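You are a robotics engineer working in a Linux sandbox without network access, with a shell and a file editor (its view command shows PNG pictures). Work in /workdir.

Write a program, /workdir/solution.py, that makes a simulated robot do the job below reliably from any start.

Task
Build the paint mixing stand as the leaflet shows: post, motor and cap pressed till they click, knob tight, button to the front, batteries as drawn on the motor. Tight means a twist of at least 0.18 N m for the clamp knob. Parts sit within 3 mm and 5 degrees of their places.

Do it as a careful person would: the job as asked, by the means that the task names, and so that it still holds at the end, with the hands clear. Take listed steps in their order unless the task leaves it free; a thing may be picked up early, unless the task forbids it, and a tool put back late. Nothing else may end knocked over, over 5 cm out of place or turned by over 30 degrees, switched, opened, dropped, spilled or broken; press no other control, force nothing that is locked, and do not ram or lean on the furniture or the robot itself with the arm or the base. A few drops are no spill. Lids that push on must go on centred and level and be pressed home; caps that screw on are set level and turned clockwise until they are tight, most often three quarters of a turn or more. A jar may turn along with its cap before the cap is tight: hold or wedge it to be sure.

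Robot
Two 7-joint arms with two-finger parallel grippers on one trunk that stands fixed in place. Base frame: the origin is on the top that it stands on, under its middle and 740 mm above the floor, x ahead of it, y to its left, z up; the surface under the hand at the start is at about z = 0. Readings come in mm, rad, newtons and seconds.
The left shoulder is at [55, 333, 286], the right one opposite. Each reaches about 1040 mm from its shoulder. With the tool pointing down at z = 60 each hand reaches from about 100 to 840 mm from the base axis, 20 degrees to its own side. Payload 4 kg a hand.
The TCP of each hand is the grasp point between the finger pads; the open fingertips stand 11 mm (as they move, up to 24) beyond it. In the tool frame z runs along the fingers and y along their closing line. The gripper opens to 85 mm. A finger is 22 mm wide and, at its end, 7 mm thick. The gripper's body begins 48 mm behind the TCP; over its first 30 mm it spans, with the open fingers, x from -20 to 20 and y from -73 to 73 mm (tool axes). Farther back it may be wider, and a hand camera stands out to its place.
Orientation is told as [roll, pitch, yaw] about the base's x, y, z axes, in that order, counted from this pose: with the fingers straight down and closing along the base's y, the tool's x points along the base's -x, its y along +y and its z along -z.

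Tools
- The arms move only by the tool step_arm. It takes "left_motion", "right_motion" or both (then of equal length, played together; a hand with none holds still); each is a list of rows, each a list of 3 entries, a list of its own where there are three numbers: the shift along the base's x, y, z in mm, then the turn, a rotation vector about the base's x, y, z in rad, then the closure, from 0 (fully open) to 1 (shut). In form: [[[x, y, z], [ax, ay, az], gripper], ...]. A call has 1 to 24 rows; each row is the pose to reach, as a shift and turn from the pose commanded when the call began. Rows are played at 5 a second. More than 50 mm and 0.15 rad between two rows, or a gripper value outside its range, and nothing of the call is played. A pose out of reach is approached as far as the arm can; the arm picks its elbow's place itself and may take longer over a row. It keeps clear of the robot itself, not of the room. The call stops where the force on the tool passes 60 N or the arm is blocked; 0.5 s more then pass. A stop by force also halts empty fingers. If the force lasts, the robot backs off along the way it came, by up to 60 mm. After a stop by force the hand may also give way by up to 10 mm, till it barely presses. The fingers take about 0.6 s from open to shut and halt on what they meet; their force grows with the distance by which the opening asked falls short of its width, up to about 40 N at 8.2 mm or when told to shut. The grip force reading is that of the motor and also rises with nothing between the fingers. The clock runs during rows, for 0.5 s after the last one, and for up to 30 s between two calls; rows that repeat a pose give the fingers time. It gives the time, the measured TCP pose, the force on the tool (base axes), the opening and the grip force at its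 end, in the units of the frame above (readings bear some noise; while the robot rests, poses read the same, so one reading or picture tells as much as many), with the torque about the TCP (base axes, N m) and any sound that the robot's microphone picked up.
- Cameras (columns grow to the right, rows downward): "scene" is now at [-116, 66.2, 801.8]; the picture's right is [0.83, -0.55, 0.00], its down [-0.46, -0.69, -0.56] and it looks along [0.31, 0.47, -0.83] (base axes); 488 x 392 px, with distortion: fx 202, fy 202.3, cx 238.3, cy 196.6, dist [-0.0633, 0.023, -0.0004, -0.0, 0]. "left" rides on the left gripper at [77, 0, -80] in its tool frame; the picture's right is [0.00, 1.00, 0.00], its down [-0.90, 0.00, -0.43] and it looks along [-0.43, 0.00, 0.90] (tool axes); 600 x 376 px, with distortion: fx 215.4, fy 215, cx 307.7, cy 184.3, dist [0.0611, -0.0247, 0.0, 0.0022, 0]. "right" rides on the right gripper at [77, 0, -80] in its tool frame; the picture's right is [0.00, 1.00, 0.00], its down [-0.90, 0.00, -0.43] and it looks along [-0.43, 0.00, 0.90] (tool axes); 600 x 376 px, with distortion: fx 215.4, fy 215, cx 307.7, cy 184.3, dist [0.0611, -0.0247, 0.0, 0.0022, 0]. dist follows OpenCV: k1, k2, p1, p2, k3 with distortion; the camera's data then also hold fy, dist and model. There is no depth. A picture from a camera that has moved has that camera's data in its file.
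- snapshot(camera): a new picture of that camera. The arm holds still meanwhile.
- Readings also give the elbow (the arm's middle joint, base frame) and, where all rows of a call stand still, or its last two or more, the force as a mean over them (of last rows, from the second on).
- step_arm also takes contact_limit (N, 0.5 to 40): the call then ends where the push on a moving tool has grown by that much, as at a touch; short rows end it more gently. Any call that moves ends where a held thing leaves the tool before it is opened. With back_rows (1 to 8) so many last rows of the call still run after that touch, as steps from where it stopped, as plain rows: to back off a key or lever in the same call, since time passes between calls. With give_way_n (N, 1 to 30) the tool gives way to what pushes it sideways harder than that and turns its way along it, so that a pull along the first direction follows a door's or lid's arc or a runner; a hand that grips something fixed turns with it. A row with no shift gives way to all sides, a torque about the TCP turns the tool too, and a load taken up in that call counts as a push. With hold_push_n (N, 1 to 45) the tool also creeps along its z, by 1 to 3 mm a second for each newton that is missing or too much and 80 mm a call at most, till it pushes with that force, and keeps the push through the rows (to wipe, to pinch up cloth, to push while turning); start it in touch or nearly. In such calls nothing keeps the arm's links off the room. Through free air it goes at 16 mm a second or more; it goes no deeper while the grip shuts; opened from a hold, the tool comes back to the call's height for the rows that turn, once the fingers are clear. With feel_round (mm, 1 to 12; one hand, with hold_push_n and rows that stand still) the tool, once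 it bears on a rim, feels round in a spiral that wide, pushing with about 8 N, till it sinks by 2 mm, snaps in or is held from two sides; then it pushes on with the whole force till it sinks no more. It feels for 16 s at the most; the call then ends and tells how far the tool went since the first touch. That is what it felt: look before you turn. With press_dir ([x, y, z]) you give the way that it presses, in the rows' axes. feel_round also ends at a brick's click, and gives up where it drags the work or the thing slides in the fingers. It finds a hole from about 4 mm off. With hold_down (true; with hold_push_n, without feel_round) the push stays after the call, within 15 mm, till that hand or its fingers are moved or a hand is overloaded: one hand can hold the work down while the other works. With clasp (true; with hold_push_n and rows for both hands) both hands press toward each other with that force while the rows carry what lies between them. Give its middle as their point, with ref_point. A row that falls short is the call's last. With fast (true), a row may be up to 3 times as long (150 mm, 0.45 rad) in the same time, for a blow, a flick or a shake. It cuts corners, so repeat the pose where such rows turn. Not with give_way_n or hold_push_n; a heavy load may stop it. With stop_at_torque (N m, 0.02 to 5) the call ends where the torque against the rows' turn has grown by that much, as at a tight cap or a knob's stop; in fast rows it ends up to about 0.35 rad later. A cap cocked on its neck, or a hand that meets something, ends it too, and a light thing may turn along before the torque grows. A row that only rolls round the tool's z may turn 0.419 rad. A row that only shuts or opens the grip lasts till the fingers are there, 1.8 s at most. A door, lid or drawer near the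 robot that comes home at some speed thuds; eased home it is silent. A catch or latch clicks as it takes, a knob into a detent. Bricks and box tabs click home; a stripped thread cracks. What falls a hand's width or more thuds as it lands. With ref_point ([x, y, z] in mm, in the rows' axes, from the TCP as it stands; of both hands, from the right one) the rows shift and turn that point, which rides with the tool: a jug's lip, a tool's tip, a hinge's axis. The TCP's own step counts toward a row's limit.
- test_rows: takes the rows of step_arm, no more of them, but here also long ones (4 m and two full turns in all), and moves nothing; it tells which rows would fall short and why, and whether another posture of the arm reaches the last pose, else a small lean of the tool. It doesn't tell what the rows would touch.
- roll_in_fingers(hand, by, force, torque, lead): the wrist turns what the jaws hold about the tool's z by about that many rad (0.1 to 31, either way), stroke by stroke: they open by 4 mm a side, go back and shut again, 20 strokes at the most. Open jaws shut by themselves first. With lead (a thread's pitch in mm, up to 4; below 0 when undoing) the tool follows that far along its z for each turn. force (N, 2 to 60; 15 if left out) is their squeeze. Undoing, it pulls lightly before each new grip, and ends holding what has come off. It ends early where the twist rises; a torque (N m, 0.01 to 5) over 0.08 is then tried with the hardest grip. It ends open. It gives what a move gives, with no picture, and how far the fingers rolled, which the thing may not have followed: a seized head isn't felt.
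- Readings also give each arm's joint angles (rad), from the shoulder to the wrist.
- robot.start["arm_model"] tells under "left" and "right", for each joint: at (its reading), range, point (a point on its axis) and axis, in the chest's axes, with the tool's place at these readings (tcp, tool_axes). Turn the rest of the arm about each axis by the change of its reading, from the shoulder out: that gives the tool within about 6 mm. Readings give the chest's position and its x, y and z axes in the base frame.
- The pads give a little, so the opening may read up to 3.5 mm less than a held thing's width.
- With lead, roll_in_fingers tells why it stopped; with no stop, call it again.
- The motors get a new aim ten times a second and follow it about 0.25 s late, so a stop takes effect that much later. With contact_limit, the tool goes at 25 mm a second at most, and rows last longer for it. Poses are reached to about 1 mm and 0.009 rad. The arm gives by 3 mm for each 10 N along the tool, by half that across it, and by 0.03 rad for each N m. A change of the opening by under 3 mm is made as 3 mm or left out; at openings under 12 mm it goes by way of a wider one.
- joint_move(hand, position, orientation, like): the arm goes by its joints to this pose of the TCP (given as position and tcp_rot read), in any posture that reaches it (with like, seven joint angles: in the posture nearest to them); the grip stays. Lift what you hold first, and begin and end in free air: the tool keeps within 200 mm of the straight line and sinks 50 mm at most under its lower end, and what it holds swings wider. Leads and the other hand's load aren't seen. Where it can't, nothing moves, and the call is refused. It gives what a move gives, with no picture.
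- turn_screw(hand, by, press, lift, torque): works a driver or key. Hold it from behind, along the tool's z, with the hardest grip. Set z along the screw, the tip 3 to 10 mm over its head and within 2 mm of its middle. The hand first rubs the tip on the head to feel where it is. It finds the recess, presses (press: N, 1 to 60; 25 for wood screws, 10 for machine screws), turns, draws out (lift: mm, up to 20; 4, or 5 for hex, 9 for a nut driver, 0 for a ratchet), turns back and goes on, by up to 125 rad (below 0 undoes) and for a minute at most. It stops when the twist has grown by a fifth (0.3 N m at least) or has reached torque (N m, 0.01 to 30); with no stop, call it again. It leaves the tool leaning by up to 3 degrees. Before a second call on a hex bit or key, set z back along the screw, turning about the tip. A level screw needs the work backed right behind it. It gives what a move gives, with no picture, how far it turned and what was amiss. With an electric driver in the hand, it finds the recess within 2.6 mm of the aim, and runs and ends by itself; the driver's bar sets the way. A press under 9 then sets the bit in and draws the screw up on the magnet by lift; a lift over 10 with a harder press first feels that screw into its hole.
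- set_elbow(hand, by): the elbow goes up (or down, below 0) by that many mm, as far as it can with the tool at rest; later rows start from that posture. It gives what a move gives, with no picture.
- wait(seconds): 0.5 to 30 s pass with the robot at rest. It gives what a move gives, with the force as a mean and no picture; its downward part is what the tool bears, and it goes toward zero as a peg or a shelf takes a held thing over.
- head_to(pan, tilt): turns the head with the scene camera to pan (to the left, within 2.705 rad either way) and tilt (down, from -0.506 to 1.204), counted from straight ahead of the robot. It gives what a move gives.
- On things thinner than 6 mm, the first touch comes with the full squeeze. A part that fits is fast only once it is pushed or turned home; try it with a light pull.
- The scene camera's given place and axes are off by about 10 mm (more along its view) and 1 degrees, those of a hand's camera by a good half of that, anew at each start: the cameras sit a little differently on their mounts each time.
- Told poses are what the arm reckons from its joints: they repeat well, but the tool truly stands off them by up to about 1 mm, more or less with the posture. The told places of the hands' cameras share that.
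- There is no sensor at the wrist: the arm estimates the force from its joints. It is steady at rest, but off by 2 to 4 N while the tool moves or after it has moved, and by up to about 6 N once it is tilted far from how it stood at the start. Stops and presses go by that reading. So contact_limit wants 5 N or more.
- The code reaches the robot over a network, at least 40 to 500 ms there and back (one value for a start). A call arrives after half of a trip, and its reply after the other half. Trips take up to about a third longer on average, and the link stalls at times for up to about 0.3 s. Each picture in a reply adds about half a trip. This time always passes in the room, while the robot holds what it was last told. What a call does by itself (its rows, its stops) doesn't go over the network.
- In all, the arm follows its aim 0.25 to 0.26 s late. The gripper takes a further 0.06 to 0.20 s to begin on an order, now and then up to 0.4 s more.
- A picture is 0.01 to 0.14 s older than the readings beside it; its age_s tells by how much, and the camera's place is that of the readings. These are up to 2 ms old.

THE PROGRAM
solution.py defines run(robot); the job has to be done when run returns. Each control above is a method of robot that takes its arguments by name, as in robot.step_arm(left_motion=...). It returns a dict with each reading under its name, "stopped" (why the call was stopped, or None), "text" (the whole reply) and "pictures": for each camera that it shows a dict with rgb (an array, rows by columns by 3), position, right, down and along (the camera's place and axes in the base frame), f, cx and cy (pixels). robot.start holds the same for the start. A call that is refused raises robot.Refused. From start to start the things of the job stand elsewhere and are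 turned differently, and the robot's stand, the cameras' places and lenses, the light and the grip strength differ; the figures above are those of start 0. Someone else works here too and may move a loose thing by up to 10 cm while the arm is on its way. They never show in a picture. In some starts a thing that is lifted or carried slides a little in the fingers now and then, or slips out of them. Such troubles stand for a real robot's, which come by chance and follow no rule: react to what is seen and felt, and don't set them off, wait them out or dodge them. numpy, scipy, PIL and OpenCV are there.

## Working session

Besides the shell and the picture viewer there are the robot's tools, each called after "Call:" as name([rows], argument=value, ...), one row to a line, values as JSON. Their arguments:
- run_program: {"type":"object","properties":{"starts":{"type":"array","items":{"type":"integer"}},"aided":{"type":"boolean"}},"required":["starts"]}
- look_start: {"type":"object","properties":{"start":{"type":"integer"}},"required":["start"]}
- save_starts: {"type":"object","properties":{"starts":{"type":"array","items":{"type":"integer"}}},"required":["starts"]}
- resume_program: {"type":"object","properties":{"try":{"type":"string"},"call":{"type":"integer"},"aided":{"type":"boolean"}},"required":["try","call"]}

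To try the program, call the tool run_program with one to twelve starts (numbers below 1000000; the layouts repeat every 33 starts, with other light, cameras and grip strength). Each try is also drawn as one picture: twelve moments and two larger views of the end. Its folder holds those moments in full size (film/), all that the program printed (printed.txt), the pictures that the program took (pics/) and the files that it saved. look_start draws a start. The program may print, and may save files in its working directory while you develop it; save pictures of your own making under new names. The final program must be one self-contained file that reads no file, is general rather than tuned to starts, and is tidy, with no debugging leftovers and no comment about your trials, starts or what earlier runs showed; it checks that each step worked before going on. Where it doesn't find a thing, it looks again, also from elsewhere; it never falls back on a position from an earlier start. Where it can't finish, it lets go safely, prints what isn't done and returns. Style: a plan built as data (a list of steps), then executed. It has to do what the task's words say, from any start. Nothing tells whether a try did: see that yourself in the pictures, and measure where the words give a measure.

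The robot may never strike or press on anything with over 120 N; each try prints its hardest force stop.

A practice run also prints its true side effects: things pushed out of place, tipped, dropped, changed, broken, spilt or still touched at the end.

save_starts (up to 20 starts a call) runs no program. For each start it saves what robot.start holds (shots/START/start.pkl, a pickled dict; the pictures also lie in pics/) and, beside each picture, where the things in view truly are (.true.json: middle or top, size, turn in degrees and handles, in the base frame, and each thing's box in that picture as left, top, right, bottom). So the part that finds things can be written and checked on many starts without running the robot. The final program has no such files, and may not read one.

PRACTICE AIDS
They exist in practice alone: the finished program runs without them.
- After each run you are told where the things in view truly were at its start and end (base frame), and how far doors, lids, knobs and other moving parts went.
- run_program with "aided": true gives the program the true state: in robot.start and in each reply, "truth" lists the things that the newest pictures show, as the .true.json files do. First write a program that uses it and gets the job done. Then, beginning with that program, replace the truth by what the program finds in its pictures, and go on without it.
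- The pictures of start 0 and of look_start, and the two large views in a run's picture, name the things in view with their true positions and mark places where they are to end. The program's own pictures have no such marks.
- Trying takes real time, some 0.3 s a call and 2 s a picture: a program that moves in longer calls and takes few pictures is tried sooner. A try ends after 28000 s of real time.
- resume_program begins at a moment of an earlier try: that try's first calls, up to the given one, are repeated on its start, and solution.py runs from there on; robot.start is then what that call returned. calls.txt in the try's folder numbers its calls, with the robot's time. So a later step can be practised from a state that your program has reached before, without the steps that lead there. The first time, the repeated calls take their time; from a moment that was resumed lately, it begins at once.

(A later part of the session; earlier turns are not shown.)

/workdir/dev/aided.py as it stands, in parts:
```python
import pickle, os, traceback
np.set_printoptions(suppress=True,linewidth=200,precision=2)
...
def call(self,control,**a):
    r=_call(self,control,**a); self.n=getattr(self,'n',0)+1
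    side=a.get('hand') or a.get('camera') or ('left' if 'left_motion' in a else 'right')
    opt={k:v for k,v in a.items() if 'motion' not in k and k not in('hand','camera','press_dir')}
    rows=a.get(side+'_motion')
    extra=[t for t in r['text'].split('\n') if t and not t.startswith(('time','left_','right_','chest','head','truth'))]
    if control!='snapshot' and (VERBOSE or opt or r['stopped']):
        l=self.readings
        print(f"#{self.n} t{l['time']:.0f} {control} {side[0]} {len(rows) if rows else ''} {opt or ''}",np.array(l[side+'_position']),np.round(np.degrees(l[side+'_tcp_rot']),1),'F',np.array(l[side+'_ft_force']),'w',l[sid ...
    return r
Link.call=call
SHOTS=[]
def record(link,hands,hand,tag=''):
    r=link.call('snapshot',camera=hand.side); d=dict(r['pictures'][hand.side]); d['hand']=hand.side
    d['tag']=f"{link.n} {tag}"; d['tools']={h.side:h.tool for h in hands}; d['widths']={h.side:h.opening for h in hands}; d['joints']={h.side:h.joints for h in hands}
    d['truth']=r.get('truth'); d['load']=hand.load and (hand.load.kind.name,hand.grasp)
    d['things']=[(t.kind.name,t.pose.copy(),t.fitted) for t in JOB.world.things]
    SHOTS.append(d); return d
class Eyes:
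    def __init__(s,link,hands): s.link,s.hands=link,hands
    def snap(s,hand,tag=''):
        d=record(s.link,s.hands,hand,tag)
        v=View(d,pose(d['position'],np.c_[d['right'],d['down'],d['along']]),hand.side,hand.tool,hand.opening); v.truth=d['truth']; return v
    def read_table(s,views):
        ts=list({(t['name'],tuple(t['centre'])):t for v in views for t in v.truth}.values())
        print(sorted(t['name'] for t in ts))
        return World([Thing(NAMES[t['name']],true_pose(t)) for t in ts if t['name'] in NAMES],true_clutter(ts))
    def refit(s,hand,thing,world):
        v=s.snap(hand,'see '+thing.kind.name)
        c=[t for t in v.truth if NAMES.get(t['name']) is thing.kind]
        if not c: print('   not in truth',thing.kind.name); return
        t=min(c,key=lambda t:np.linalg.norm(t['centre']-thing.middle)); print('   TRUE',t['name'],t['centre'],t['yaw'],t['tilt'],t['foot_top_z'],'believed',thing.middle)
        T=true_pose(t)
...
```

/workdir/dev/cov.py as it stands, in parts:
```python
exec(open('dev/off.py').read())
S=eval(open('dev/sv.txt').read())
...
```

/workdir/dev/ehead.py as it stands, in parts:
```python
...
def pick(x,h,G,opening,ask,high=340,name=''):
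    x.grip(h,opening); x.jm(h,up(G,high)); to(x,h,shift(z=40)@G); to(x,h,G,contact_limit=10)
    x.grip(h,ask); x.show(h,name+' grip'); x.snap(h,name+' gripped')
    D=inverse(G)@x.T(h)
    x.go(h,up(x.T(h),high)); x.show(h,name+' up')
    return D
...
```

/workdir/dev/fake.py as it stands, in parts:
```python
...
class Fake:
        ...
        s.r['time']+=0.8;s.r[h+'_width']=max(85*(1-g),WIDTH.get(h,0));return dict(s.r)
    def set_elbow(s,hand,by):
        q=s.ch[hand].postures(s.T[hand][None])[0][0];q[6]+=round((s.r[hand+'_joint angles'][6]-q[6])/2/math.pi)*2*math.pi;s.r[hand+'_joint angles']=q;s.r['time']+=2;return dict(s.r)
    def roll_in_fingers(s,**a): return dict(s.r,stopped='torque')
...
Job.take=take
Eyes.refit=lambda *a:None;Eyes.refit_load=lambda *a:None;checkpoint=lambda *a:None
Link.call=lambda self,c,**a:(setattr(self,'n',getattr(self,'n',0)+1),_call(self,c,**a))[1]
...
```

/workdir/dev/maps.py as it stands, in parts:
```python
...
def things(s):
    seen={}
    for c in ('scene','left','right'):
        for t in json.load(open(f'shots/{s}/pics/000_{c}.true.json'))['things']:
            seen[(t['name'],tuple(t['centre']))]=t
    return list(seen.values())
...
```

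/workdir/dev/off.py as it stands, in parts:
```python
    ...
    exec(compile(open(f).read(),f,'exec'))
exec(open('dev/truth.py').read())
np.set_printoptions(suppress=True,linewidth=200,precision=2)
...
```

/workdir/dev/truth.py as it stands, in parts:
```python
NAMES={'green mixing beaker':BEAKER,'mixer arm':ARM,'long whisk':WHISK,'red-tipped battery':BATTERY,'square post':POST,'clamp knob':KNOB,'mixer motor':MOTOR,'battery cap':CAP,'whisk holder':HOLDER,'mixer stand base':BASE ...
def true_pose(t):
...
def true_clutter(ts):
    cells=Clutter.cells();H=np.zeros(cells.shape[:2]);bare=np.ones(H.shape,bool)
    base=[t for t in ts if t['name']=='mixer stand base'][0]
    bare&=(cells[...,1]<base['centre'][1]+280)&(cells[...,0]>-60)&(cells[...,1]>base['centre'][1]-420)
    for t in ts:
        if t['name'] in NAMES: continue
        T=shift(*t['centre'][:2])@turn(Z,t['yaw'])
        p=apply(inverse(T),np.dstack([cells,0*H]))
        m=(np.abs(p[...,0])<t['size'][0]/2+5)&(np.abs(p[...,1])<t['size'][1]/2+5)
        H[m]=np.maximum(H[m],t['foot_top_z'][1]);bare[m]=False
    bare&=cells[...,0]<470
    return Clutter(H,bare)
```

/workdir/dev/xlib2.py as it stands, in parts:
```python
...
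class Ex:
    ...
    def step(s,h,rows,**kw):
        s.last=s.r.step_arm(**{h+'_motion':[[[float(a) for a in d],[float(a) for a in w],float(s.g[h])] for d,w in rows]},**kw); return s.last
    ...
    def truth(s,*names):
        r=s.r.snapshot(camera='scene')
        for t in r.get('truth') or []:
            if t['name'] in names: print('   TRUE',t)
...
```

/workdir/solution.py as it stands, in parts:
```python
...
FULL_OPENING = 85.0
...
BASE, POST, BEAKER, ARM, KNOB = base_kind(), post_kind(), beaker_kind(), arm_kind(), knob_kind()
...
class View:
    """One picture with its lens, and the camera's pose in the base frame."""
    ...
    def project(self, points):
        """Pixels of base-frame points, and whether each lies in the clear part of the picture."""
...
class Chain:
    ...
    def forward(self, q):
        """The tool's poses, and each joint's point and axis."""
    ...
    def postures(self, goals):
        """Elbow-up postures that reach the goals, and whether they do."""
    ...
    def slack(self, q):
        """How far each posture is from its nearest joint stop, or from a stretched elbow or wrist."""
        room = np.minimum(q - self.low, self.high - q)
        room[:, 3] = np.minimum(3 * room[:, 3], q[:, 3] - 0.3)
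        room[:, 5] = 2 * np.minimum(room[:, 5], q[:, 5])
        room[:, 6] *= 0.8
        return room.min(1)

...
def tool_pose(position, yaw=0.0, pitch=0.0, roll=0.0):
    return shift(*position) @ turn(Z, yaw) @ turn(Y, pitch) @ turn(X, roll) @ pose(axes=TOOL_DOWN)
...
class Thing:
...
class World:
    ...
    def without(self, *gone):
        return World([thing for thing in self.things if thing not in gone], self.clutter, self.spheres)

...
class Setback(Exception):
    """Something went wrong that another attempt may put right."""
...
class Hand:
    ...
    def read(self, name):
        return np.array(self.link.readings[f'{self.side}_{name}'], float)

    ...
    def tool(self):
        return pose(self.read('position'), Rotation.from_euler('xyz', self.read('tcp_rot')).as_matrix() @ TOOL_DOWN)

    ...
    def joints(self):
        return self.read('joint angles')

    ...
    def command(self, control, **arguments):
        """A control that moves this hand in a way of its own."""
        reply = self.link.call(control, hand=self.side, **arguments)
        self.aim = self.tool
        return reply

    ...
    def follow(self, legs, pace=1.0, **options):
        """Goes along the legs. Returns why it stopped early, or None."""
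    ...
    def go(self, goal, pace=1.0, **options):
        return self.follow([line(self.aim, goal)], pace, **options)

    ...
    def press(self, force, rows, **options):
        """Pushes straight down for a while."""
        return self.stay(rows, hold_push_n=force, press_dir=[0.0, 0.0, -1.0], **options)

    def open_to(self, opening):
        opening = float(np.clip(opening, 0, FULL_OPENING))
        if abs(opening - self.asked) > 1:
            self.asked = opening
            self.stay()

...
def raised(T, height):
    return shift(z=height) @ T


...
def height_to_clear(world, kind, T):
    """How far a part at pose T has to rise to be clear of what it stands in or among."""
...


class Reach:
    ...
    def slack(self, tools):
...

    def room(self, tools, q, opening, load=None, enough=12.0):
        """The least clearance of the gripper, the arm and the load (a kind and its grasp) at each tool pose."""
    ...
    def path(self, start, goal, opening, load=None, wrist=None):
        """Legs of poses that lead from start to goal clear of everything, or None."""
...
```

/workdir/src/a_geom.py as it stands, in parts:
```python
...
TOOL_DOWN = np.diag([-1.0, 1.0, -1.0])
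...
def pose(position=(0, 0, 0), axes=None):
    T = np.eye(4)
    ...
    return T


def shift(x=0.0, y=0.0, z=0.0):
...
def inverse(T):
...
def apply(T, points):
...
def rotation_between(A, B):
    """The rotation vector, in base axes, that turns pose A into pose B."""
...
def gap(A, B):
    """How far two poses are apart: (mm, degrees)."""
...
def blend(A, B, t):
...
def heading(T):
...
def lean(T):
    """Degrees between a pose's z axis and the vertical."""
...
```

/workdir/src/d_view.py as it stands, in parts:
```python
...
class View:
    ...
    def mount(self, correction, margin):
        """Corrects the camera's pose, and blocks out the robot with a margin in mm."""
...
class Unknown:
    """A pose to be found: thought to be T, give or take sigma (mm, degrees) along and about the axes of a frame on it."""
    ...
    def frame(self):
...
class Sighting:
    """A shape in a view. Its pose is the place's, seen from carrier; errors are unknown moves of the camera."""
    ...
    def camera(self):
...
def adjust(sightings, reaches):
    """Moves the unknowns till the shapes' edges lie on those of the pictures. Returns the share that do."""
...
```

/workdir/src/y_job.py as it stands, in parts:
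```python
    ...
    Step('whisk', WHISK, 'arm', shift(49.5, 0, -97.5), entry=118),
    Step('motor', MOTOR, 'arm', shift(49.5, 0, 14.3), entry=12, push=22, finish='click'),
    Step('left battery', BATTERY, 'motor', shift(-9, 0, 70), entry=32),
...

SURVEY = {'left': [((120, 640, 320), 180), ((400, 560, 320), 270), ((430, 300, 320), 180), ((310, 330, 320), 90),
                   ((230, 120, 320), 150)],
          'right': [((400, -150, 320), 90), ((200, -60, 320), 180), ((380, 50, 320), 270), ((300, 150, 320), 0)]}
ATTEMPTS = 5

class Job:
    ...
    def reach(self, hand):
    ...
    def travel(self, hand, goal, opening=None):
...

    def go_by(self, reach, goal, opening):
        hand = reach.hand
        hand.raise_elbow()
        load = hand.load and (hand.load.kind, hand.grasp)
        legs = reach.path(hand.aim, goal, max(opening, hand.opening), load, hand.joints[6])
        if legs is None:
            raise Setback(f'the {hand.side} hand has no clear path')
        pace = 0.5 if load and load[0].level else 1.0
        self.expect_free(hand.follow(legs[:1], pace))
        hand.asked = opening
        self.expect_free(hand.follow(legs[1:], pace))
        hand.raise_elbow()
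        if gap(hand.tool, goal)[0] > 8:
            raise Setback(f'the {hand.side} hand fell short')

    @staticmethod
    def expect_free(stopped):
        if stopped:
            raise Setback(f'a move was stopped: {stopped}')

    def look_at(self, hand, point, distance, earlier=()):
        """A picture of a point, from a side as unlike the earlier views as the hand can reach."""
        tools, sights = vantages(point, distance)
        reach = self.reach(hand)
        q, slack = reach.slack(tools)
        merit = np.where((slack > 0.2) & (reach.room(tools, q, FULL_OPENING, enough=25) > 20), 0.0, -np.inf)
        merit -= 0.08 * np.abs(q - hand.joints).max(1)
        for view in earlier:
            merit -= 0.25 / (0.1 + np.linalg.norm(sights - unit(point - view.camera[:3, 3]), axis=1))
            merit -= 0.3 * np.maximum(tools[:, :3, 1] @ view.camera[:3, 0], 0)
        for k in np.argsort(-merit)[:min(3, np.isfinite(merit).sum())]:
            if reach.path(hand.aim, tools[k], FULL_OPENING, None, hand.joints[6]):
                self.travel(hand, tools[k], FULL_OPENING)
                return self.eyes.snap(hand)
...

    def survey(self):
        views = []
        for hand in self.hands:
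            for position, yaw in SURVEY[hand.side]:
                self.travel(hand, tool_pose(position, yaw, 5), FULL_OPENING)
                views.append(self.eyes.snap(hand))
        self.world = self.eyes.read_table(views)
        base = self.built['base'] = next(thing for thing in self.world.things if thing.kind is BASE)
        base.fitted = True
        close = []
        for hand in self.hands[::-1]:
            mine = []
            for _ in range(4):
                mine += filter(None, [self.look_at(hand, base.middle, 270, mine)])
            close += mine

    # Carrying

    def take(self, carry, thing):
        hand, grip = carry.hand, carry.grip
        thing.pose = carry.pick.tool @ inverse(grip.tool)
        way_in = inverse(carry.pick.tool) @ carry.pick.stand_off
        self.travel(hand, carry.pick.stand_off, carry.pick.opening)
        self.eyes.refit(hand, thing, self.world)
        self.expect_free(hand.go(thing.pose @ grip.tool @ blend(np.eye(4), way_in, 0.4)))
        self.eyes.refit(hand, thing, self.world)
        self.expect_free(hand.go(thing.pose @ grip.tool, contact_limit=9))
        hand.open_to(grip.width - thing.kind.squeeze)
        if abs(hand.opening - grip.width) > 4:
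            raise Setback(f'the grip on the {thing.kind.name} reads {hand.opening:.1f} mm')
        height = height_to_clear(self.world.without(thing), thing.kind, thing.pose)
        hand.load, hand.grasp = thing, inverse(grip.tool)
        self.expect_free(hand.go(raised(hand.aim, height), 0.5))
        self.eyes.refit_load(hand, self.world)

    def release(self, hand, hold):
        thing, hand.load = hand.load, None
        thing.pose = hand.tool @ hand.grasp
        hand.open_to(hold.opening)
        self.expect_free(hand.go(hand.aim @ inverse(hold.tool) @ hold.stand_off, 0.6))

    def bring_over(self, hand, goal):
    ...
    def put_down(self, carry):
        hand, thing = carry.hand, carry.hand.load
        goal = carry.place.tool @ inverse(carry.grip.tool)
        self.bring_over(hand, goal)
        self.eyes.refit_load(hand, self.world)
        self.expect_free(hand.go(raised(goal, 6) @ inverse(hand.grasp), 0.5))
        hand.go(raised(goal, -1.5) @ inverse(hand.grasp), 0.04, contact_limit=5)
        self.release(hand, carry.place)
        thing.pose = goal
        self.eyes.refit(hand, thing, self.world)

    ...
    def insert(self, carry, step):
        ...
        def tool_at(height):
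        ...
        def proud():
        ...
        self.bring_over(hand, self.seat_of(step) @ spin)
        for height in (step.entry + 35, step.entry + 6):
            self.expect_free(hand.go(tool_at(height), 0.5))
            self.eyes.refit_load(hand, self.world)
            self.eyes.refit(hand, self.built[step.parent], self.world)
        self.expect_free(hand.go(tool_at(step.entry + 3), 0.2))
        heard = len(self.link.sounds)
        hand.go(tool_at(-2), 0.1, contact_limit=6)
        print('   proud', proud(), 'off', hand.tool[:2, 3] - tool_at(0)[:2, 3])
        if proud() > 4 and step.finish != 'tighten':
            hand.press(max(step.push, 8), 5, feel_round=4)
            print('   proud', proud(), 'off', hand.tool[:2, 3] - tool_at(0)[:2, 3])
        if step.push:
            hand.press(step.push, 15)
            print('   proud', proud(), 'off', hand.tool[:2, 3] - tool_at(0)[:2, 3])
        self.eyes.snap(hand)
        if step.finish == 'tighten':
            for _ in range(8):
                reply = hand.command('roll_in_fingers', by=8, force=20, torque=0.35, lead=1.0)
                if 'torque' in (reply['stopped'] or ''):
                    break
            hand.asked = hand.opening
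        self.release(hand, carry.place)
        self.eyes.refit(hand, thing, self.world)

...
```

```bash
cd /workdir && cat > src/i_see.py <<'E'
# ----------------------------------------------------------------------------
# Seeing: measuring things whose place is roughly known
# ----------------------------------------------------------------------------

MOUNT_SIGMA = (6, 6, 6, 0.7, 0.7, 0.7)
POSTURE_SIGMA = (0.35, 0.35, 0.35, 0.05, 0.05, 0.05)
GRASP_SIGMA = (1.5, 0.4, 0.8, 0.4, 3, 0.8)


def on_table(mm, degrees):
    return mm, mm, 0.4, 0.1, 0.1, degrees


def place_of(thing, sigma):
    """A thing's pose as an unknown, with sigma along and about the base's axes."""
    return Unknown(thing.pose, sigma, inverse(thing.pose) @ shift(*thing.middle))


def screens(view, thing, others):
    """The triangles of those other things that may stand in front of a thing."""
    eye, found = view.camera[:3, 3], [np.zeros((0, 3, 3))]
    sight = thing.middle - eye
    for other in others:
        share = np.clip((other.middle - eye) @ sight / (sight @ sight), 0, 1)
        apart = np.linalg.norm(eye + share * sight - other.middle)
        if other is not thing and apart < other.kind.radius + share * thing.kind.radius:
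            found.append(apply(other.pose, other.kind.shape.triangles))
    return np.concatenate(found)


class Eyes:
    def __init__(self, link, hands):
        self.link, self.hands = link, hands
        self.mounts = {hand.side: np.eye(4) for hand in hands}
        self.margin = 8.0

    def snap(self, hand):
        picture = self.link.call('snapshot', camera=hand.side)['pictures'][hand.side]
        spheres = np.concatenate([each.chain.spheres(each.joints, each is not hand) for each in self.hands])
        return View(picture, hand.side, hand.tool, hand.opening, spheres).mount(self.mounts[hand.side], self.margin)

    def calibrate(self, views, things):
        """Finds how the cameras sit on their mounts, together with the places of the things."""
        errors = {side: Unknown(np.eye(4), MOUNT_SIGMA) for side in self.mounts}
        places = {thing: place_of(thing, on_table(5, 4)) for thing in things}
        sightings = []
        for view in views:
            shake = Unknown(np.eye(4), POSTURE_SIGMA)
            sightings += [Sighting(view, thing.kind.shape, place, screens(view, thing, things), (errors[view.side], shake))
                          for thing, place in places.items() if view.project(thing.middle)[1]]
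        support = adjust(sightings, (12, 8, 5, 3, 2, 2))
        for thing, place in places.items():
            thing.pose = place.pose
        self.mounts, self.margin = {side: self.mounts[side] @ errors[side].pose for side in errors}, 1.5
        for view in views:
            view.mount(self.mounts[view.side], self.margin)
        return support

    @staticmethod
    def measure(thing, views, things, sigma, reaches):
        """The pose at which a thing fits the views best, and the share of its edges that they show there."""
        place = place_of(thing, sigma)
        support = adjust([Sighting(view, thing.kind.shape, place, screens(view, thing, things)) for view in views], reaches)
        return place.pose, support

    @staticmethod
    def measure_load(hand, view, things, sigma=GRASP_SIGMA, reaches=(6, 4, 2.5, 2)):
        """The same for the thing in a hand: its pose in the tool frame."""
        grasp = Unknown(hand.grasp, sigma, inverse(hand.grasp))
        hand.load.pose = view.tool @ hand.grasp
        sighting = Sighting(view, hand.load.kind.shape, grasp, screens(view, hand.load, things), carrier=view.tool)
        support = adjust([sighting], reaches)
        return grasp.pose, support
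E
python - <<'E'
p='src/y_job.py';s=open(p).read()
a=s.index("SURVEY = ");b=s.index("ATTEMPTS")
s=s[:a]+'''SURVEY = {'right': [(515, -150, 180), (515, 70, 180), (300, -130, 90), (150, -50, 180), (230, -130, 0), (230, 110, 0)],
          'left': [(130, 580, 200), (515, 540, 180), (515, 300, 180), (170, 130, 200), (330, 380, 90), (330, 300, 270),
                   (230, 560, 330)]}
SURVEY_HEIGHT = 320
'''+s[b:]
a=s.index("    def go_by(");b=s.index("    @staticmethod")
s=s[:a]+'''    def go_by(self, reach, goal, opening):
        hand = reach.hand
        load = hand.load and (hand.load.kind, hand.grasp)
        widest = max(opening, hand.opening)
        self.straighten(reach, widest, load)
        legs = reach.path(hand.aim, goal, widest, load, hand.joints[6])
        if legs is None:
            raise Setback(f'the {hand.side} hand has no clear path')
        pace = 0.5 if load and load[0].level else 1.0
        if opening != hand.asked:
            self.expect_free(hand.follow(legs[:1], pace))
            hand.asked, legs = opening, legs[1:]
        self.expect_free(hand.follow(legs, pace))
        self.straighten(reach, widest, load)
        if gap(hand.tool, goal)[0] > 3 or gap(hand.tool, goal)[1] > 1.5:
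            self.expect_free(hand.go(goal, 0.5))
        if gap(hand.tool, goal)[0] > 8:
            raise Setback(f'the {hand.side} hand fell short')

    @staticmethod
    def straighten(reach, opening, load):
        """Brings the arm back into its usual posture where it has drifted from it and there is room to."""
        hand = reach.hand
        q = hand.chain.postures(hand.aim[None])[0][0]
        if abs(hand.joints[2]) < 0.45 or hand.chain.slack(q[None])[0] < 0 or (load and load[0].level):
            return
        way = np.linspace(hand.joints, q, 16)
        if reach.room(hand.chain.forward(way)[0], way, opening, load, 30).min() > 25:
            turned = Rotation.from_matrix(hand.aim[:3, :3] @ TOOL_DOWN).as_euler('xyz')
            with contextlib.suppress(Setback):
                hand.command('joint_move', position=hand.aim[:3, 3].tolist(), orientation=turned.tolist(), like=q.tolist())

'''+s[b:]
a=s.index("    def survey(");b=s.index("    def release(")
s=s[:a]+'''    def survey(self):
        views = []
        for hand in self.hands[::-1]:
            for x, y, yaw in SURVEY[hand.side]:
                self.travel(hand, tool_pose((x, y, SURVEY_HEIGHT), yaw), FULL_OPENING)
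                views.append(self.eyes.snap(hand))
        self.world = self.eyes.read_table(views)
        base = self.built['base'] = next(thing for thing in self.world.things if thing.kind is BASE)
        base.fitted = True
        for hand in self.hands:
            mine = []
            for _ in range(3):
                mine += filter(None, [self.look_at(hand, base.middle, 270, mine)])
            views += mine
        print('calibrated', self.eyes.calibrate(views, self.world.things), self.eyes.mounts)

    # Carrying

    def refit(self, view, thing, sigma, reaches):
        before = thing.pose
        thing.pose, support = self.eyes.measure(thing, [view], self.world.things, sigma, reaches)
        report('SEE', view, thing, before, support)

    def refit_load(self, hand, view):
        before = view.tool @ hand.grasp
        hand.grasp, support = self.eyes.measure_load(hand, view, self.world.things)
        hand.load.pose = view.tool @ hand.grasp
        report('HELD', view, hand.load, before, support)

    def take(self, carry, thing):
        hand, grip = carry.hand, carry.grip
        thing.pose = carry.pick.tool @ inverse(grip.tool)
        way_in = inverse(carry.pick.tool) @ carry.pick.stand_off
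        self.travel(hand, carry.pick.stand_off, carry.pick.opening)
        self.refit(self.eyes.snap(hand), thing, on_table(2, 3), (5, 3, 2))
        self.expect_free(hand.go(thing.pose @ grip.tool @ blend(np.eye(4), way_in, 0.4)))
        self.refit(self.eyes.snap(hand), thing, on_table(1, 2), (3, 2, 2))
        self.expect_free(hand.go(thing.pose @ grip.tool, contact_limit=9))
        hand.open_to(grip.width - thing.kind.squeeze)
        if abs(hand.opening - grip.width) > 4:
            raise Setback(f'the grip on the {thing.kind.name} reads {hand.opening:.1f} mm')
        height = height_to_clear(self.world.without(thing), thing.kind, thing.pose)
        hand.load, hand.grasp = thing, inverse(grip.tool)
        self.expect_free(hand.go(raised(hand.aim, height), 0.5))
        self.refit_load(hand, self.eyes.snap(hand))

'''+s[b:]
s=s.replace('''        self.bring_over(hand, goal)
        self.eyes.refit_load(hand, self.world)''','''        self.bring_over(hand, goal)
        self.refit_load(hand, self.eyes.snap(hand))''')
s=s.replace('''        thing.pose = goal
        self.eyes.refit(hand, thing, self.world)''','''        thing.pose = goal
        self.refit(self.eyes.snap(hand), thing, on_table(3, 4), (6, 4, 2))''')
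s=s.replace('''            self.eyes.refit_load(hand, self.world)
            self.eyes.refit(hand, self.built[step.parent], self.world)
''','''            view = self.eyes.snap(hand)
            self.refit_load(hand, view)
            self.refit(view, self.built[step.parent], (1, 1, 0.3, 0.1, 0.1, 0.5), (3, 2, 2))
''')
a=s.index("        print('   proud', proud(), 'off', hand.tool[:2, 3] - tool_at(0)[:2, 3])\n        if proud() > 4");b=s.index("        if step.finish == 'tighten':")
s=s[:a]+'''        print('   proud', proud(), 'off', hand.tool[:2, 3] - tool_at(0)[:2, 3])
        self.refit_load(hand, self.eyes.snap(hand))
        if proud() > step.entry - 3 and step.finish != 'tighten':
            raise Setback('jam')
        if step.push:
            hand.press(step.push, 15)
            print('   proud', proud(), 'off', hand.tool[:2, 3] - tool_at(0)[:2, 3])
            self.refit_load(hand, self.eyes.snap(hand))
'''+s[b:]
s=s.replace('''        self.release(hand, carry.place)
        self.eyes.refit(hand, thing, self.world)''','''        self.release(hand, carry.place)
        self.refit(self.eyes.snap(hand), thing, (1, 1, 2, 1, 1, 1), (4, 3, 2))''')
open(p,'w').write(s)
p='src/a_geom.py';s=open(p).read();s='import contextlib\n'+s;open(p,'w').write(s)

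p='dev/aided.py';s=open(p).read()
a=s.index("SHOTS=[]");b=s.index("KINDS=")
s=s[:a]+'''SHOTS=[]
_snap=Eyes.snap
def snap(s,hand):
    v=_snap(s,hand);r=s.link.readings;d=dict(r['pictures'][hand.side]);d['hand']=hand.side
    d['tag']=f"{s.link.n} {sys._getframe(1).f_code.co_name}"; d['tools']={h.side:h.tool for h in s.hands}; d['widths']={h.side:h.opening for h in s.hands}; d['joints']={h.side:h.joints for h in s.hands}
    d['truth']=v.truth=r.get('truth'); d['load']=hand.load and (hand.load.kind.name,hand.grasp);d['mounts']=dict(s.mounts)
    d['things']=[(t.kind.name,t.pose.copy(),t.fitted) for t in JOB.world.things];v.n=len(SHOTS)
    SHOTS.append(d); return v
Eyes.snap=snap
def vec(T): return np.r_[T[:3,3],np.degrees(Rotation.from_matrix(T[:3,:3]).as_rotvec())]
def report(what,view,thing,before,support):
    c=[t for t in view.truth or [] if NAMES.get(t['name']) is thing.kind];tr=''
    if c:
        t=min(c,key=lambda t:np.linalg.norm(t['centre']-thing.middle));tr=f"TRUE {t['centre']} {t['yaw']} {t['tilt']} {t['foot_top_z']}"
    print(f"   [{view.n}] {what} {thing.kind.name} {support:.2f} mid",thing.middle,f"yaw {heading(thing.pose):.1f} lean {lean(thing.pose):.1f} moved",thing.middle-apply(before,thing.kind.middle),np.degrees(rotation_between(before,thing.pose)),tr)
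def read_table(s,views):
    ts=list({(t['name'],tuple(t['centre'])):t for v in views for t in v.truth}.values())
    w=World([Thing(NAMES[t['name']],true_pose(t)) for t in ts if t['name'] in NAMES],true_clutter(ts))
    return w
if TRUTH: Eyes.read_table=read_table
'''+s[b:]
s=s.replace("import pickle, os, traceback","import pickle, os, traceback, sys")
s=s.replace("if t and not t.startswith(('time','left_','right_','chest','head','truth'))]","if t and not t.startswith(('time','left_','right_','chest','head','truth')) and 'joints allow' not in t]")
open(p,'w').write(s)

p='dev/truth.py';s=open(p).read()
s=s.replace("        H[m]=np.maximum(H[m],t['foot_top_z'][1]);bare[m]=False","        top=t['foot_top_z'][1]+0*H\n        if 'leaflet' in t['name']: top=np.minimum(top,15+(p[...,1]+t['size'][1]/2+5)*2.8)\n        H[m]=np.maximum(H[m],top[m]);bare[m]=False")
open(p,'w').write(s)
p='dev/off.py';s=open(p).read()
open(p,'w').write(s)
E
cat > dev/mk.sh <<'E'
#!/bin/bash
# mk.sh "python settings" [extra file]
cd /workdir; (cat src/[a-y]_*.py; echo "VERBOSE=False;RESUME=None;LAST=99;TRUTH=True"; echo "$1"; cat dev/truth.py dev/aided.py $2) > solution.py
E
python - <<'E'
import re
p='/workdir/dev/fake.py';s=open(p).read()
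s=s.replace("""    def set_elbow(s,hand,by):
        q=s.ch[hand].postures(s.T[hand][None])[0][0];q[6]+=round((s.r[hand+'_joint angles'][6]-q[6])/2/math.pi)*2*math.pi;s.r[hand+'_joint angles']=q;s.r['time']+=2;return dict(s.r)""","""    def joint_move(s,hand,position,orientation,like):
        s.r[hand+'_joint angles']=np.array(like);s.r['time']+=2;return dict(s.r)""")
s=s.replace("Eyes.refit=lambda *a:None;Eyes.refit_load=lambda *a:None;","Job.refit=lambda *a:None;Job.refit_load=lambda *a:None;Eyes.calibrate=lambda *a:None;")
open(p,'w').write(s)
E
dev/mk.sh "VERBOSE=False" && python dev/fake.py "[22]" 2>&1 | tail -40; python dev/p1.py "[9,28,12,17,19]"
```

```text
calibrated None {'left': array([[1., 0., 0., 0.],
       [0., 1., 0., 0.],
       [0., 0., 1., 0.],
       [0., 0., 0., 1.]]), 'right': array([[1., 0., 0., 0.],
       [0., 1., 0., 0.],
       [0., 0., 1., 0.],
       [0., 0., 0., 1.]])}
post [('left', 0, 0, np.float64(3.2))]
   proud -1.999999988333343 off [0. 0.]
   proud -1.999999988333343 off [0. 0.]
beaker [('left', 0, 0, np.float64(3.3))]
   proud -1.9999999869999954 off [0. 0.]
arm [('right', 15, 15, np.float64(3.0))]
   proud -1.9999999896666623 off [0. 0.]
knob [('left', 0, 0, np.float64(3.1))]
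   proud -1.9999999890000026 off [0. 0.]
   proud -1.9999999890000026 off [0. 0.]
whisk [('right', 12, 12, np.float64(2.5))]
   proud -1.9999999863333358 off [0. 0.]
motor [('right', 0, 0, np.float64(3.2))]
   proud -1.9999999915000046 off [0. 0.]
   proud -1.9999999915000046 off [0. 0.]
left battery [('left', 15, 15, np.float64(3.0))]
   proud -1.9999999876666266 off [ 0. -0.]
right battery [('right', 30, 30, np.float64(2.5))]
   proud -1.9999999876666266 off [0. 0.]
cap [('left', 0, 0, np.float64(2.1))]
   proud -1.9999999854999828 off [ 0. -0.]
   proud -1.9999999854999828 off [ 0. -0.]
START 22 time 485.79999999999137 calls 270 cpu 8.44176721572876
 9 | post r30/57:1.8 | beak r0/0:3.3 | arm NONE!! | knob r30/30:2.7 l0/0:3.1 | whis r12/12:2.5 | moto l42/57:2.2 l0/0:3.3 | batt l0/0:3.0 | batt r30/30:2.5 | cap l0/0:2.1 68s
28 | post l0/0:3.2 | beak r0/0:3.3 | arm NONE!! | knob r0/0:3.0 | whis r12/12:2.5 | moto l16/16:2.8 r42/57:2.4 l0/0:3.3 | batt r15/15:2.9 | batt r30/30:2.5 | cap l0/0:2.1 22s
12 | post r30/57:1.8 | beak r0/0:3.3 | arm r0/0:2.7 | knob l42/42:2.6 r0/0:3.0 | whis r12/12:2.5 | moto NONE!! | battery ? | batt l15/15:2.9 | cap l0/0:2.1 30s
17 | post l30/57:1.9 | beak r15/15:3.1 | arm l15/15:3.0 | knob l15/15:3.1 l0/0:3.0 | whis l12/12:2.5 | moto l0/0:3.3 | batt r30/30:2.6 | batt r30/30:2.4 | cap l30/30:2.8 l0/0:2.1 12s
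19 | post l17/70:1.5 | beak r0/0:3.3 | arm r15/15:3.0 | knob r0/0:3.0 | whis r12/12:2.5 | moto NONE!! | batt l0/0:3.0 | batt r30/30:2.5 | cap l0/0:2.1 30s
```

```bash
cd /workdir && sed -i "s/shift(49.5, 0, 14.3), entry=12/shift(49.5, 0, 14.3), entry=30/" src/y_job.py && dev/mk.sh "VERBOSE=False"
```

```text
(no output)
```

Call:
run_program(starts=[22,13,26], aided=true)

```text
start 22: the program ran to its end; ended at 689 s after 273 calls; force stops 0; side effects: none; picture: runs/014_start22/film.png
truly, at the start (base frame, mm): green mixing beaker middle [400.0, 130.0, 39.0], turned 86.0 degrees; mixer arm middle [134.0, 185.0, 10.0], turned -95.0 degrees; long whisk middle [327.0, -137.0, 101.0], turned -102.0 degrees; red-tipped battery middle [316.0, 281.0, 25.0], turned -168.0 degrees; red-tipped battery middle [338.0, -86.0, 31.0], turned -102.0 degrees; square post middle [402.0, 283.0, 68.0], turned -126.0 degrees; clamp knob middle [349.0, 369.0, 10.0], turned -92.0 degrees; mixer motor middle [244.0, 281.0, 51.0], turned -85.0 degrees; battery cap middle [131.0, -83.0, 12.0], turned 113.0 degrees; whisk holder middle [337.0, -91.0, 74.0], turned -102.0 degrees; mixer leaflet middle [549.0, 91.0, 133.0], turned -89.0 degrees; orange spinner arm middle [335.0, -240.0, 13.0], turned 0.0 degrees; mixer stand base middle [295.0, 124.0, 24.0], turned -90.0 degrees; blue spinner arm middle [335.0, -305.0, 13.0], turned 0.0 degrees; canvas peg middle [185.0, -240.0, 15.0], turned -90.0 degrees; canvas peg middle [185.0, -295.0, 15.0], turned -90.0 degrees
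truly, at the end (base frame, mm): green mixing beaker middle [295.0, 85.0, 57.0], turned -101.0 degrees; mixer arm middle [295.0, 135.0, 138.0], turned -91.0 degrees; square post middle [295.0, 185.0, 86.0], turned -180.0 degrees; clamp knob middle [295.0, 185.0, 152.0], turned -122.0 degrees; mixer motor middle [293.0, 85.0, 194.0], turned -92.0 degrees; battery cap middle [294.0, 85.0, 250.0], turned 89.0 degrees; mixer stand base middle [295.0, 125.0, 24.0], turned -90.0 degrees; square canvas middle [345.0, -665.0, 43.0], turned -90.0 degrees; mixer leaflet middle [549.0, 91.0, 133.0], turned -89.0 degrees; whisk holder middle [337.0, -91.0, 74.0], turned -102.0 degrees; canvas rest middle [345.0, -665.0, 18.0], turned -90.0 degrees; slotted hub middle [200.0, -525.0, 15.0], turned -90.0 degrees; spinner base middle [310.0, -440.0, 40.0], turned -90.0 degrees; spinner leaflet middle [569.0, -440.0, 133.0], turned -90.0 degrees; thumb nut middle [185.0, -440.0, 7.0], turned -90.0 degrees
7095896009, 0.7315826266026826, -0.22211575371847525]} [130.1 -83.6 107.1] [  0.1  -0.2 112.6] F [ 0.3  0.3 -0.8] w 40.5 0.0 q [ 1.38  0.52 -0.02  1.89  0.01  0.74 -0.23] []
   [78] SEE cap 0.77 mid [130.24 -82.88  12.29] yaw 111.8 lean 0.0 moved [-0.37  0.04  0.13] [ 0.01 -0.   -1.04] TRUE [131.0, -83.0, 12.0] 113.0 0 [0.0, 25.0]
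   [79] SEE cap 0.81 mid [130.53 -82.25  11.95] yaw 112.5 lean 0.0 moved [ 0.29  0.64 -0.34] [-0.02  0.01  0.75] TRUE [131.0, -83.0, 12.0] 113.0 0 [0.0, 25.0]
#257 t669 step_arm l 3 {'contact_limit': 9} [130.5 -82.   31.3] [  0.2  -0.1 112.8] F [0.7 0.7 0. ] w 40.5 0.2 q [ 1.38  0.68 -0.02  1.95  0.02  0.52 -0.24] []
   [80] HELD cap 0.81 mid [130.7  -82.11  42.29] yaw 113.0 lean 0.2 moved [-0.23 -0.08  0.17] [ 0.05 -0.03  0.18] TRUE [131.0, -83.0, 43.0] 113.0 0 [30.0, 55.0]
   [81] HELD cap 0.81 mid [291.82  84.26 306.33] yaw 88.2 lean 1.4 moved [-0.01 -0.55  0.95] [-1.11 -0.01 -0.11] TRUE [293.0, 84.0, 306.0] 88.0 1 [293.0, 318.0]
   [81] SEE motor 0.76 mid [292.72  86.31 191.25] yaw -91.7 lean 0.8 moved [0.3  1.52 0.1 ] [-0.05  0.01 -0.03] TRUE [293.0, 85.0, 194.0] -92.0 0 [143.0, 245.0]
   [82] HELD cap 0.76 mid [291.89  86.02 275.89] yaw 88.3 lean 0.9 moved [-0.   -0.25  0.26] [-0.19 -0.03  0.  ] TRUE [293.0, 86.0, 275.0] 88.0 1 [262.0, 288.0]
   [82] SEE motor 0.80 mid [293.67  86.63 191.27] yaw -91.5 lean 0.7 moved [0.95 0.32 0.02] [-0.05  0.06  0.25] TRUE [293.0, 85.0, 194.0] -92.0 0 [143.0, 245.0]
#267 t682 step_arm l 9 {'contact_limit': 6} [293.6  86.6 276.5] [-0.7 -1.3 88.6] F [-1.7 -0.1  1.2] w 26.4 45.2 q [0.87 0.11 0.05 1.84 0.02 1.19 0.77] ["stopped in row 7 (left hand): the force on the tool changed by as much as was asked; the commanded pose now lies on the row's line, as far along as the tool got"]
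   proud 11.76515379783126 off [ 0.61 -0.4 ]
   [83] HELD cap 0.69 mid [293.61  86.02 258.29] yaw 88.7 lean 0.9 moved [ 0.01 -0.21  0.21] [-0.25 -0.05  0.07] TRUE [294.0, 86.0, 257.0] 89.0 2 [244.0, 270.0]
#269 t685 step_arm l 15 {'hold_push_n': 22} [294.   86.3 275.5] [-0.6 -0.3 88.5] F [-3.5  4.2 22.4] w 26.4 45.1 q [0.86 0.11 0.05 1.85 0.01 1.18 0.79] []
   proud 10.972120921889086 off [ 1.   -0.83]
   [84] HELD cap 0.75 mid [294.11  85.97 256.29] yaw 88.4 lean 2.2 moved [ 0.15  0.58 -1.01] [ 3.22 -0.13 -0.28] TRUE [295.0, 86.0, 257.0] 88.0 1 [244.0, 269.0]
   [85] SEE cap 0.75 mid [293.12  85.52 250.66] yaw 88.2 lean 1.2 moved [-0.99 -0.46 -5.63] [-1.16 -0.06 -0.2 ] TRUE [294.0, 85.0, 250.0] 89.0 0 [238.0, 262.0]

start 13: the program ran to its end; ended at 461 s after 161 calls; force stops 0; side effects: ms whisk is still touched; picture: runs/014_start13/film.png
truly, at the start (base frame, mm): green mixing beaker middle [104.0, -79.0, 39.0], turned 2.0 degrees; mixer arm middle [81.0, 185.0, 10.0], turned -68.0 degrees; long whisk middle [332.0, -143.0, 101.0], turned -69.0 degrees; red-tipped battery middle [434.0, 96.0, 25.0], turned 152.0 degrees; red-tipped battery middle [313.0, -94.0, 31.0], turned -69.0 degrees; square post middle [506.0, 262.0, 68.0], turned -90.0 degrees; clamp knob middle [209.0, 294.0, 10.0], turned -52.0 degrees; mixer motor middle [384.0, 261.0, 51.0], turned -57.0 degrees; battery cap middle [180.0, -50.0, 12.0], turned 53.0 degrees; mixer leaflet middle [571.0, 9.0, 133.0], turned -94.0 degrees; mixer stand base middle [295.0, 124.0, 24.0], turned -90.0 degrees; spinner leaflet middle [569.0, -440.0, 133.0], turned -90.0 degrees; orange spinner arm middle [335.0, -240.0, 13.0], turned 0.0 degrees; blue spinner arm middle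 [335.0, -305.0, 13.0], turned 0.0 degrees; whisk holder middle [315.0, -99.0, 74.0], turned -69.0 degrees; spinner base middle [310.0, -440.0, 40.0], turned -90.0 degrees
truly, at the end (base frame, mm): green mixing beaker middle [296.0, 86.0, 57.0], turned 57.0 degrees; mixer arm middle [294.0, 135.0, 138.0], turned -91.0 degrees; long whisk middle [301.0, 84.0, 219.0], turned -16.0 degrees; red-tipped battery middle [434.0, 96.0, 25.0], turned 152.0 degrees; red-tipped battery middle [313.0, -94.0, 31.0], turned -69.0 degrees; square post middle [295.0, 185.0, 86.0], turned 0.0 degrees; clamp knob middle [295.0, 185.0, 152.0], turned -85.0 degrees; mixer motor middle [384.0, 261.0, 51.0], turned -57.0 degrees; battery cap middle [180.0, -50.0, 12.0], turned 53.0 degrees; mixer stand base middle [295.0, 124.0, 24.0], turned -90.0 degrees; whisk holder middle [315.0, -99.0, 74.0], turned -69.0 degrees; mixer leaflet middle [571.0, 9.0, 133.0], turned -94.0 degrees; orange spinner arm middle [335.0, -240.0, 13.0], turned 0.0 degrees; canvas peg middle [185.0, -240.0, 15.0], turned -90.0 degrees
 torque asked for']
   [48] SEE knob 0.64 mid [295.09 184.66 153.13] yaw -128.7 lean 1.2 moved [-0.36  0.48 -2.17] [-0.1   0.06  0.02] TRUE [295.0, 185.0, 152.0] -85.0 0 [142.0, 161.0]
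CHECKPOINT whisk 145
whisk [('right', 12, 12, np.float64(2.5))]
   [49] SEE whisk 0.76 mid [ 332.19 -142.8   101.54] yaw -69.0 lean 0.0 moved [ 0.88 -0.13  0.06] [-0.    0.    0.29] TRUE [332.0, -143.0, 101.0] -69.0 0 [30.0, 172.0]
   [50] SEE whisk 0.74 mid [ 332.43 -142.9   101.69] yaw -68.9 lean 0.0 moved [ 0.24 -0.1   0.15] [0.   0.01 0.1 ] TRUE [332.0, -143.0, 101.0] -69.0 0 [30.0, 172.0]
#150 t449 step_arm r 3 {'contact_limit': 9} [ 330.6 -138.7  177.5] [ -0.1 -11.9 -69.1] F [-2.2 -0.5  1.8] w 37.2 0.0 q [ 0.54  0.3  -0.32  2.    0.34  0.97  0.88] []
   [51] HELD whisk 0.60 mid [ 332.08 -139.95  231.59] yaw -68.7 lean 2.1 moved [-0.58  2.72 -0.46] [1.85 0.6  0.03] TRUE [332.0, -142.0, 231.0] -69.0 0 [159.0, 302.0]
   [52] HELD whisk 0.62 mid [290.98  88.4  251.09] yaw -15.8 lean 4.9 moved [-3.08  1.01  0.29] [1.05 3.31 0.11] TRUE [296.0, 86.0, 250.0] -16.0 3 [178.0, 322.0]
   [52] SEE arm 0.70 mid [294.91 134.59 136.96] yaw -90.6 lean 2.9 moved [0.56 0.27 0.07] [-0.02  0.05  0.17] TRUE [294.0, 135.0, 138.0] -91.0 0 [128.0, 149.0]
   [53] HELD whisk 0.62 mid [292.97  87.53 221.88] yaw -15.8 lean 3.6 moved [-1.11  0.42  0.26] [ 0.4   0.94 -0.07] TRUE [299.0, 85.0, 221.0] -16.0 6 [149.0, 293.0]
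   [53] SEE arm 0.70 mid [295.17 134.45 137.02] yaw -90.4 lean 2.9 moved [ 0.26 -0.14  0.05] [-0.03  0.07  0.16] TRUE [294.0, 135.0, 138.0] -91.0 0 [128.0, 149.0]
#160 t460 step_arm r 16 {'contact_limit': 6} [288.5  84.2 295.5] [  2.5 -17.6 -16.2] F [-1.6 -1.8  2.2] w 22.8 46.2 q [ 0.9   0.41 -0.54  1.49  0.54  1.32  1.32] ["stopped in row 3 (right hand): the force on the tool changed by as much as was asked; the commanded pose now lies on the row's line, as far along as the tool got"]
   proud 121.74352592344923 off [-0.27 -0.23]
   [54] HELD whisk 0.68 mid [293.46  86.95 219.95] yaw -15.6 lean 3.2 moved [-0.96  0.43  0.41] [ 0.28  0.55 -0.06] TRUE [301.0, 84.0, 219.0] -16.0 6 [146.0, 291.0]
Traceback (most recent call last):
  File "solution.py", line 1612, in run
    checkpoint(job,step.name.replace(' ','_')); job.do(step)
                                                ~~~~~~^^^^^^
  File "solution.py", line 1530, in do
    self.insert(carries[0], step)
    ~~~~~~~~~~~^^^^^^^^^^^^^^^^^^
  File "solution.py", line 1504, in insert
    raise Setback('jam')
<run_path>.Setback: jam

start 26: the program ran to its end; ended at 167 s after 65 calls; force stops 0; side effects: ms post is still touched; picture: runs/014_start26/film.png
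truly, at the start (base frame, mm): green mixing beaker middle [227.0, -40.0, 39.0], turned -8.0 degrees; mixer arm middle [116.0, 201.0, 10.0], turned -16.0 degrees; long whisk middle [331.0, -152.0, 101.0], turned -103.0 degrees; red-tipped battery middle [126.0, -20.0, 25.0], turned 140.0 degrees; red-tipped battery middle [342.0, -101.0, 31.0], turned -103.0 degrees; square post middle [386.0, 323.0, 14.0], turned 115.0 degrees; clamp knob middle [264.0, 304.0, 10.0], turned -79.0 degrees; mixer motor middle [204.0, 290.0, 51.0], turned -115.0 degrees; battery cap middle [220.0, -139.0, 12.0], turned 95.0 degrees; mixer leaflet middle [566.0, 130.0, 133.0], turned -90.0 degrees; whisk holder middle [341.0, -106.0, 74.0], turned -103.0 degrees; mixer stand base middle [295.0, 125.0, 24.0], turned -90.0 degrees; orange spinner arm middle [335.0, -240.0, 13.0], turned 0.0 degrees; blue spinner arm middle [335.0, -305.0, 13.0], turned 0.0 degrees; canvas peg middle [185.0, -240.0, 15.0], turned -90.0 degrees; canvas peg middle [185.0, -295.0, 15.0], turned -90.0 degrees
truly, at the end (base frame, mm): green mixing beaker middle [227.0, -40.0, 39.0], turned -8.0 degrees; mixer arm middle [116.0, 201.0, 10.0], turned -16.0 degrees; long whisk middle [331.0, -152.0, 101.0], turned -103.0 degrees; red-tipped battery middle [126.0, -20.0, 25.0], turned 140.0 degrees; square post middle [386.0, 322.0, 14.0], turned 115.0 degrees; clamp knob middle [264.0, 304.0, 10.0], turned -79.0 degrees; mixer motor middle [204.0, 290.0, 51.0], turned -115.0 degrees; battery cap middle [220.0, -139.0, 12.0], turned 95.0 degrees; mixer stand base middle [295.0, 125.0, 24.0], turned -90.0 degrees; mixer leaflet middle [566.0, 130.0, 133.0], turned -90.0 degrees; square canvas middle [345.0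, -665.0, 43.0], turned -90.0 degrees; canvas rest middle [345.0, -665.0, 18.0], turned -90.0 degrees; slotted hub middle [200.0, -525.0, 15.0], turned -90.0 degrees; spinner base middle [310.0, -440.0, 40.0], turned -90.0 degrees; spinner leaflet middle [569.0, -440.0, 133.0], turned -90.0 degrees; whisk holder middle [341.0, -106.0, 74.0], turned -103.0 degrees
35555]} [334.4  56.3 192.4] [ -0.2  17.9 -59.9] F [ 0.6  0.7 -1.1] w 85.3 0.1 q [ 0.72  0.45 -0.04  1.72 -0.36  0.93  1.55] []
calibrated 0.7443256952735082 {'left': array([[ 1.  ,  0.  ,  0.01,  2.22],
       [-0.  ,  1.  ,  0.  ,  5.15],
       [-0.01, -0.  ,  1.  , -1.94],
       [ 0.  ,  0.  ,  0.  ,  1.  ]]), 'right': array([[ 1.  , -0.01, -0.01,  2.2 ],
       [ 0.01,  1.  , -0.  ,  4.62],
       [ 0.01,  0.  ,  1.  ,  1.55],
       [ 0.  ,  0.  ,  0.  ,  1.  ]])}
CHECKPOINT post 57
post [('left', 3, 3, np.float64(2.5)), ('right', 30, 57, np.float64(2.0)), ('right', 0, 0, np.float64(3.3))]
#60 t160 joint_move r  {'position': [319.849614381589, -600.1743159373782, 389.9699999911283], 'orientation': [2.372340409673157e-07, -0.0006000090069013808, 1.7116345390186254], 'like': [-0.804995628353698, 0.14393742286376296, 0.0049874744416648535, 1.4355057812194163, -0.0010811192215116766, 1.562591343728615, -0.6199250525463422]} [ 319.8 -600.6  389.7] [ 0.3  0.  98.2] F [-1.1  0.7 -1.6] w 85.3 0.0 q [-0.79  0.15  0.02  1.43  0.    1.57 -0.62] []
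   [19] SEE post 0.07 mid [383.12 311.84  13.96] yaw -163.7 lean 86.7 moved [-1.49 -0.52  0.01] [ 0.   -0.   -0.76] TRUE [386.0, 323.0, 14.0] 115.0 87 [-6.0, 34.0]
   [20] SEE post 0.08 mid [382.66 311.57  14.04] yaw -164.4 lean 86.7 moved [-0.46 -0.27  0.08] [-0.    0.   -0.64] TRUE [386.0, 323.0, 14.0] 115.0 87 [-6.0, 34.0]
#65 t167 step_arm l 3 {'contact_limit': 9} [390.5 314.   50.2] [   0.1    3.3 -164.3] F [-0.9  0.6  0.5] w 33.6 0.0 q [-0.06  0.52 -0.16  2.27  0.31  0.32 -0.64] ["stopped in row 2 (left hand): the force on the tool changed by as much as was asked; the commanded pose now lies on the row's line, as far along as the tool got"]
Traceback (most recent call last):
  File "solution.py", line 1612, in run
    checkpoint(job,step.name.replace(' ','_')); job.do(step)
                                                ~~~~~~^^^^^^
  File "solution.py", line 1526, in do
    self.take(carries[0], thing)
    ~~~~~~~~~^^^^^^^^^^^^^^^^^^^
  File "solution.py", line 1449, in take
    self.expect_free(hand.go(thing.pose @ grip.tool, contact_limit=9))
    ~~~~~~~~~~~~~~~~^^^^^^^^^^^^^^^^^^^^^^^^^^^^^^^^^^^^^^^^^^^^^^^^^^
  File "solution.py", line 1392, in expect_free
    raise Setback(f'a move was stopped: {stopped}')
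<run_path>.Setback: a move was stopped: stopped in row 2 (left hand): the force on the tool changed by as much as was asked; the commanded pose now lies on the row's line, as far along as the tool got
```

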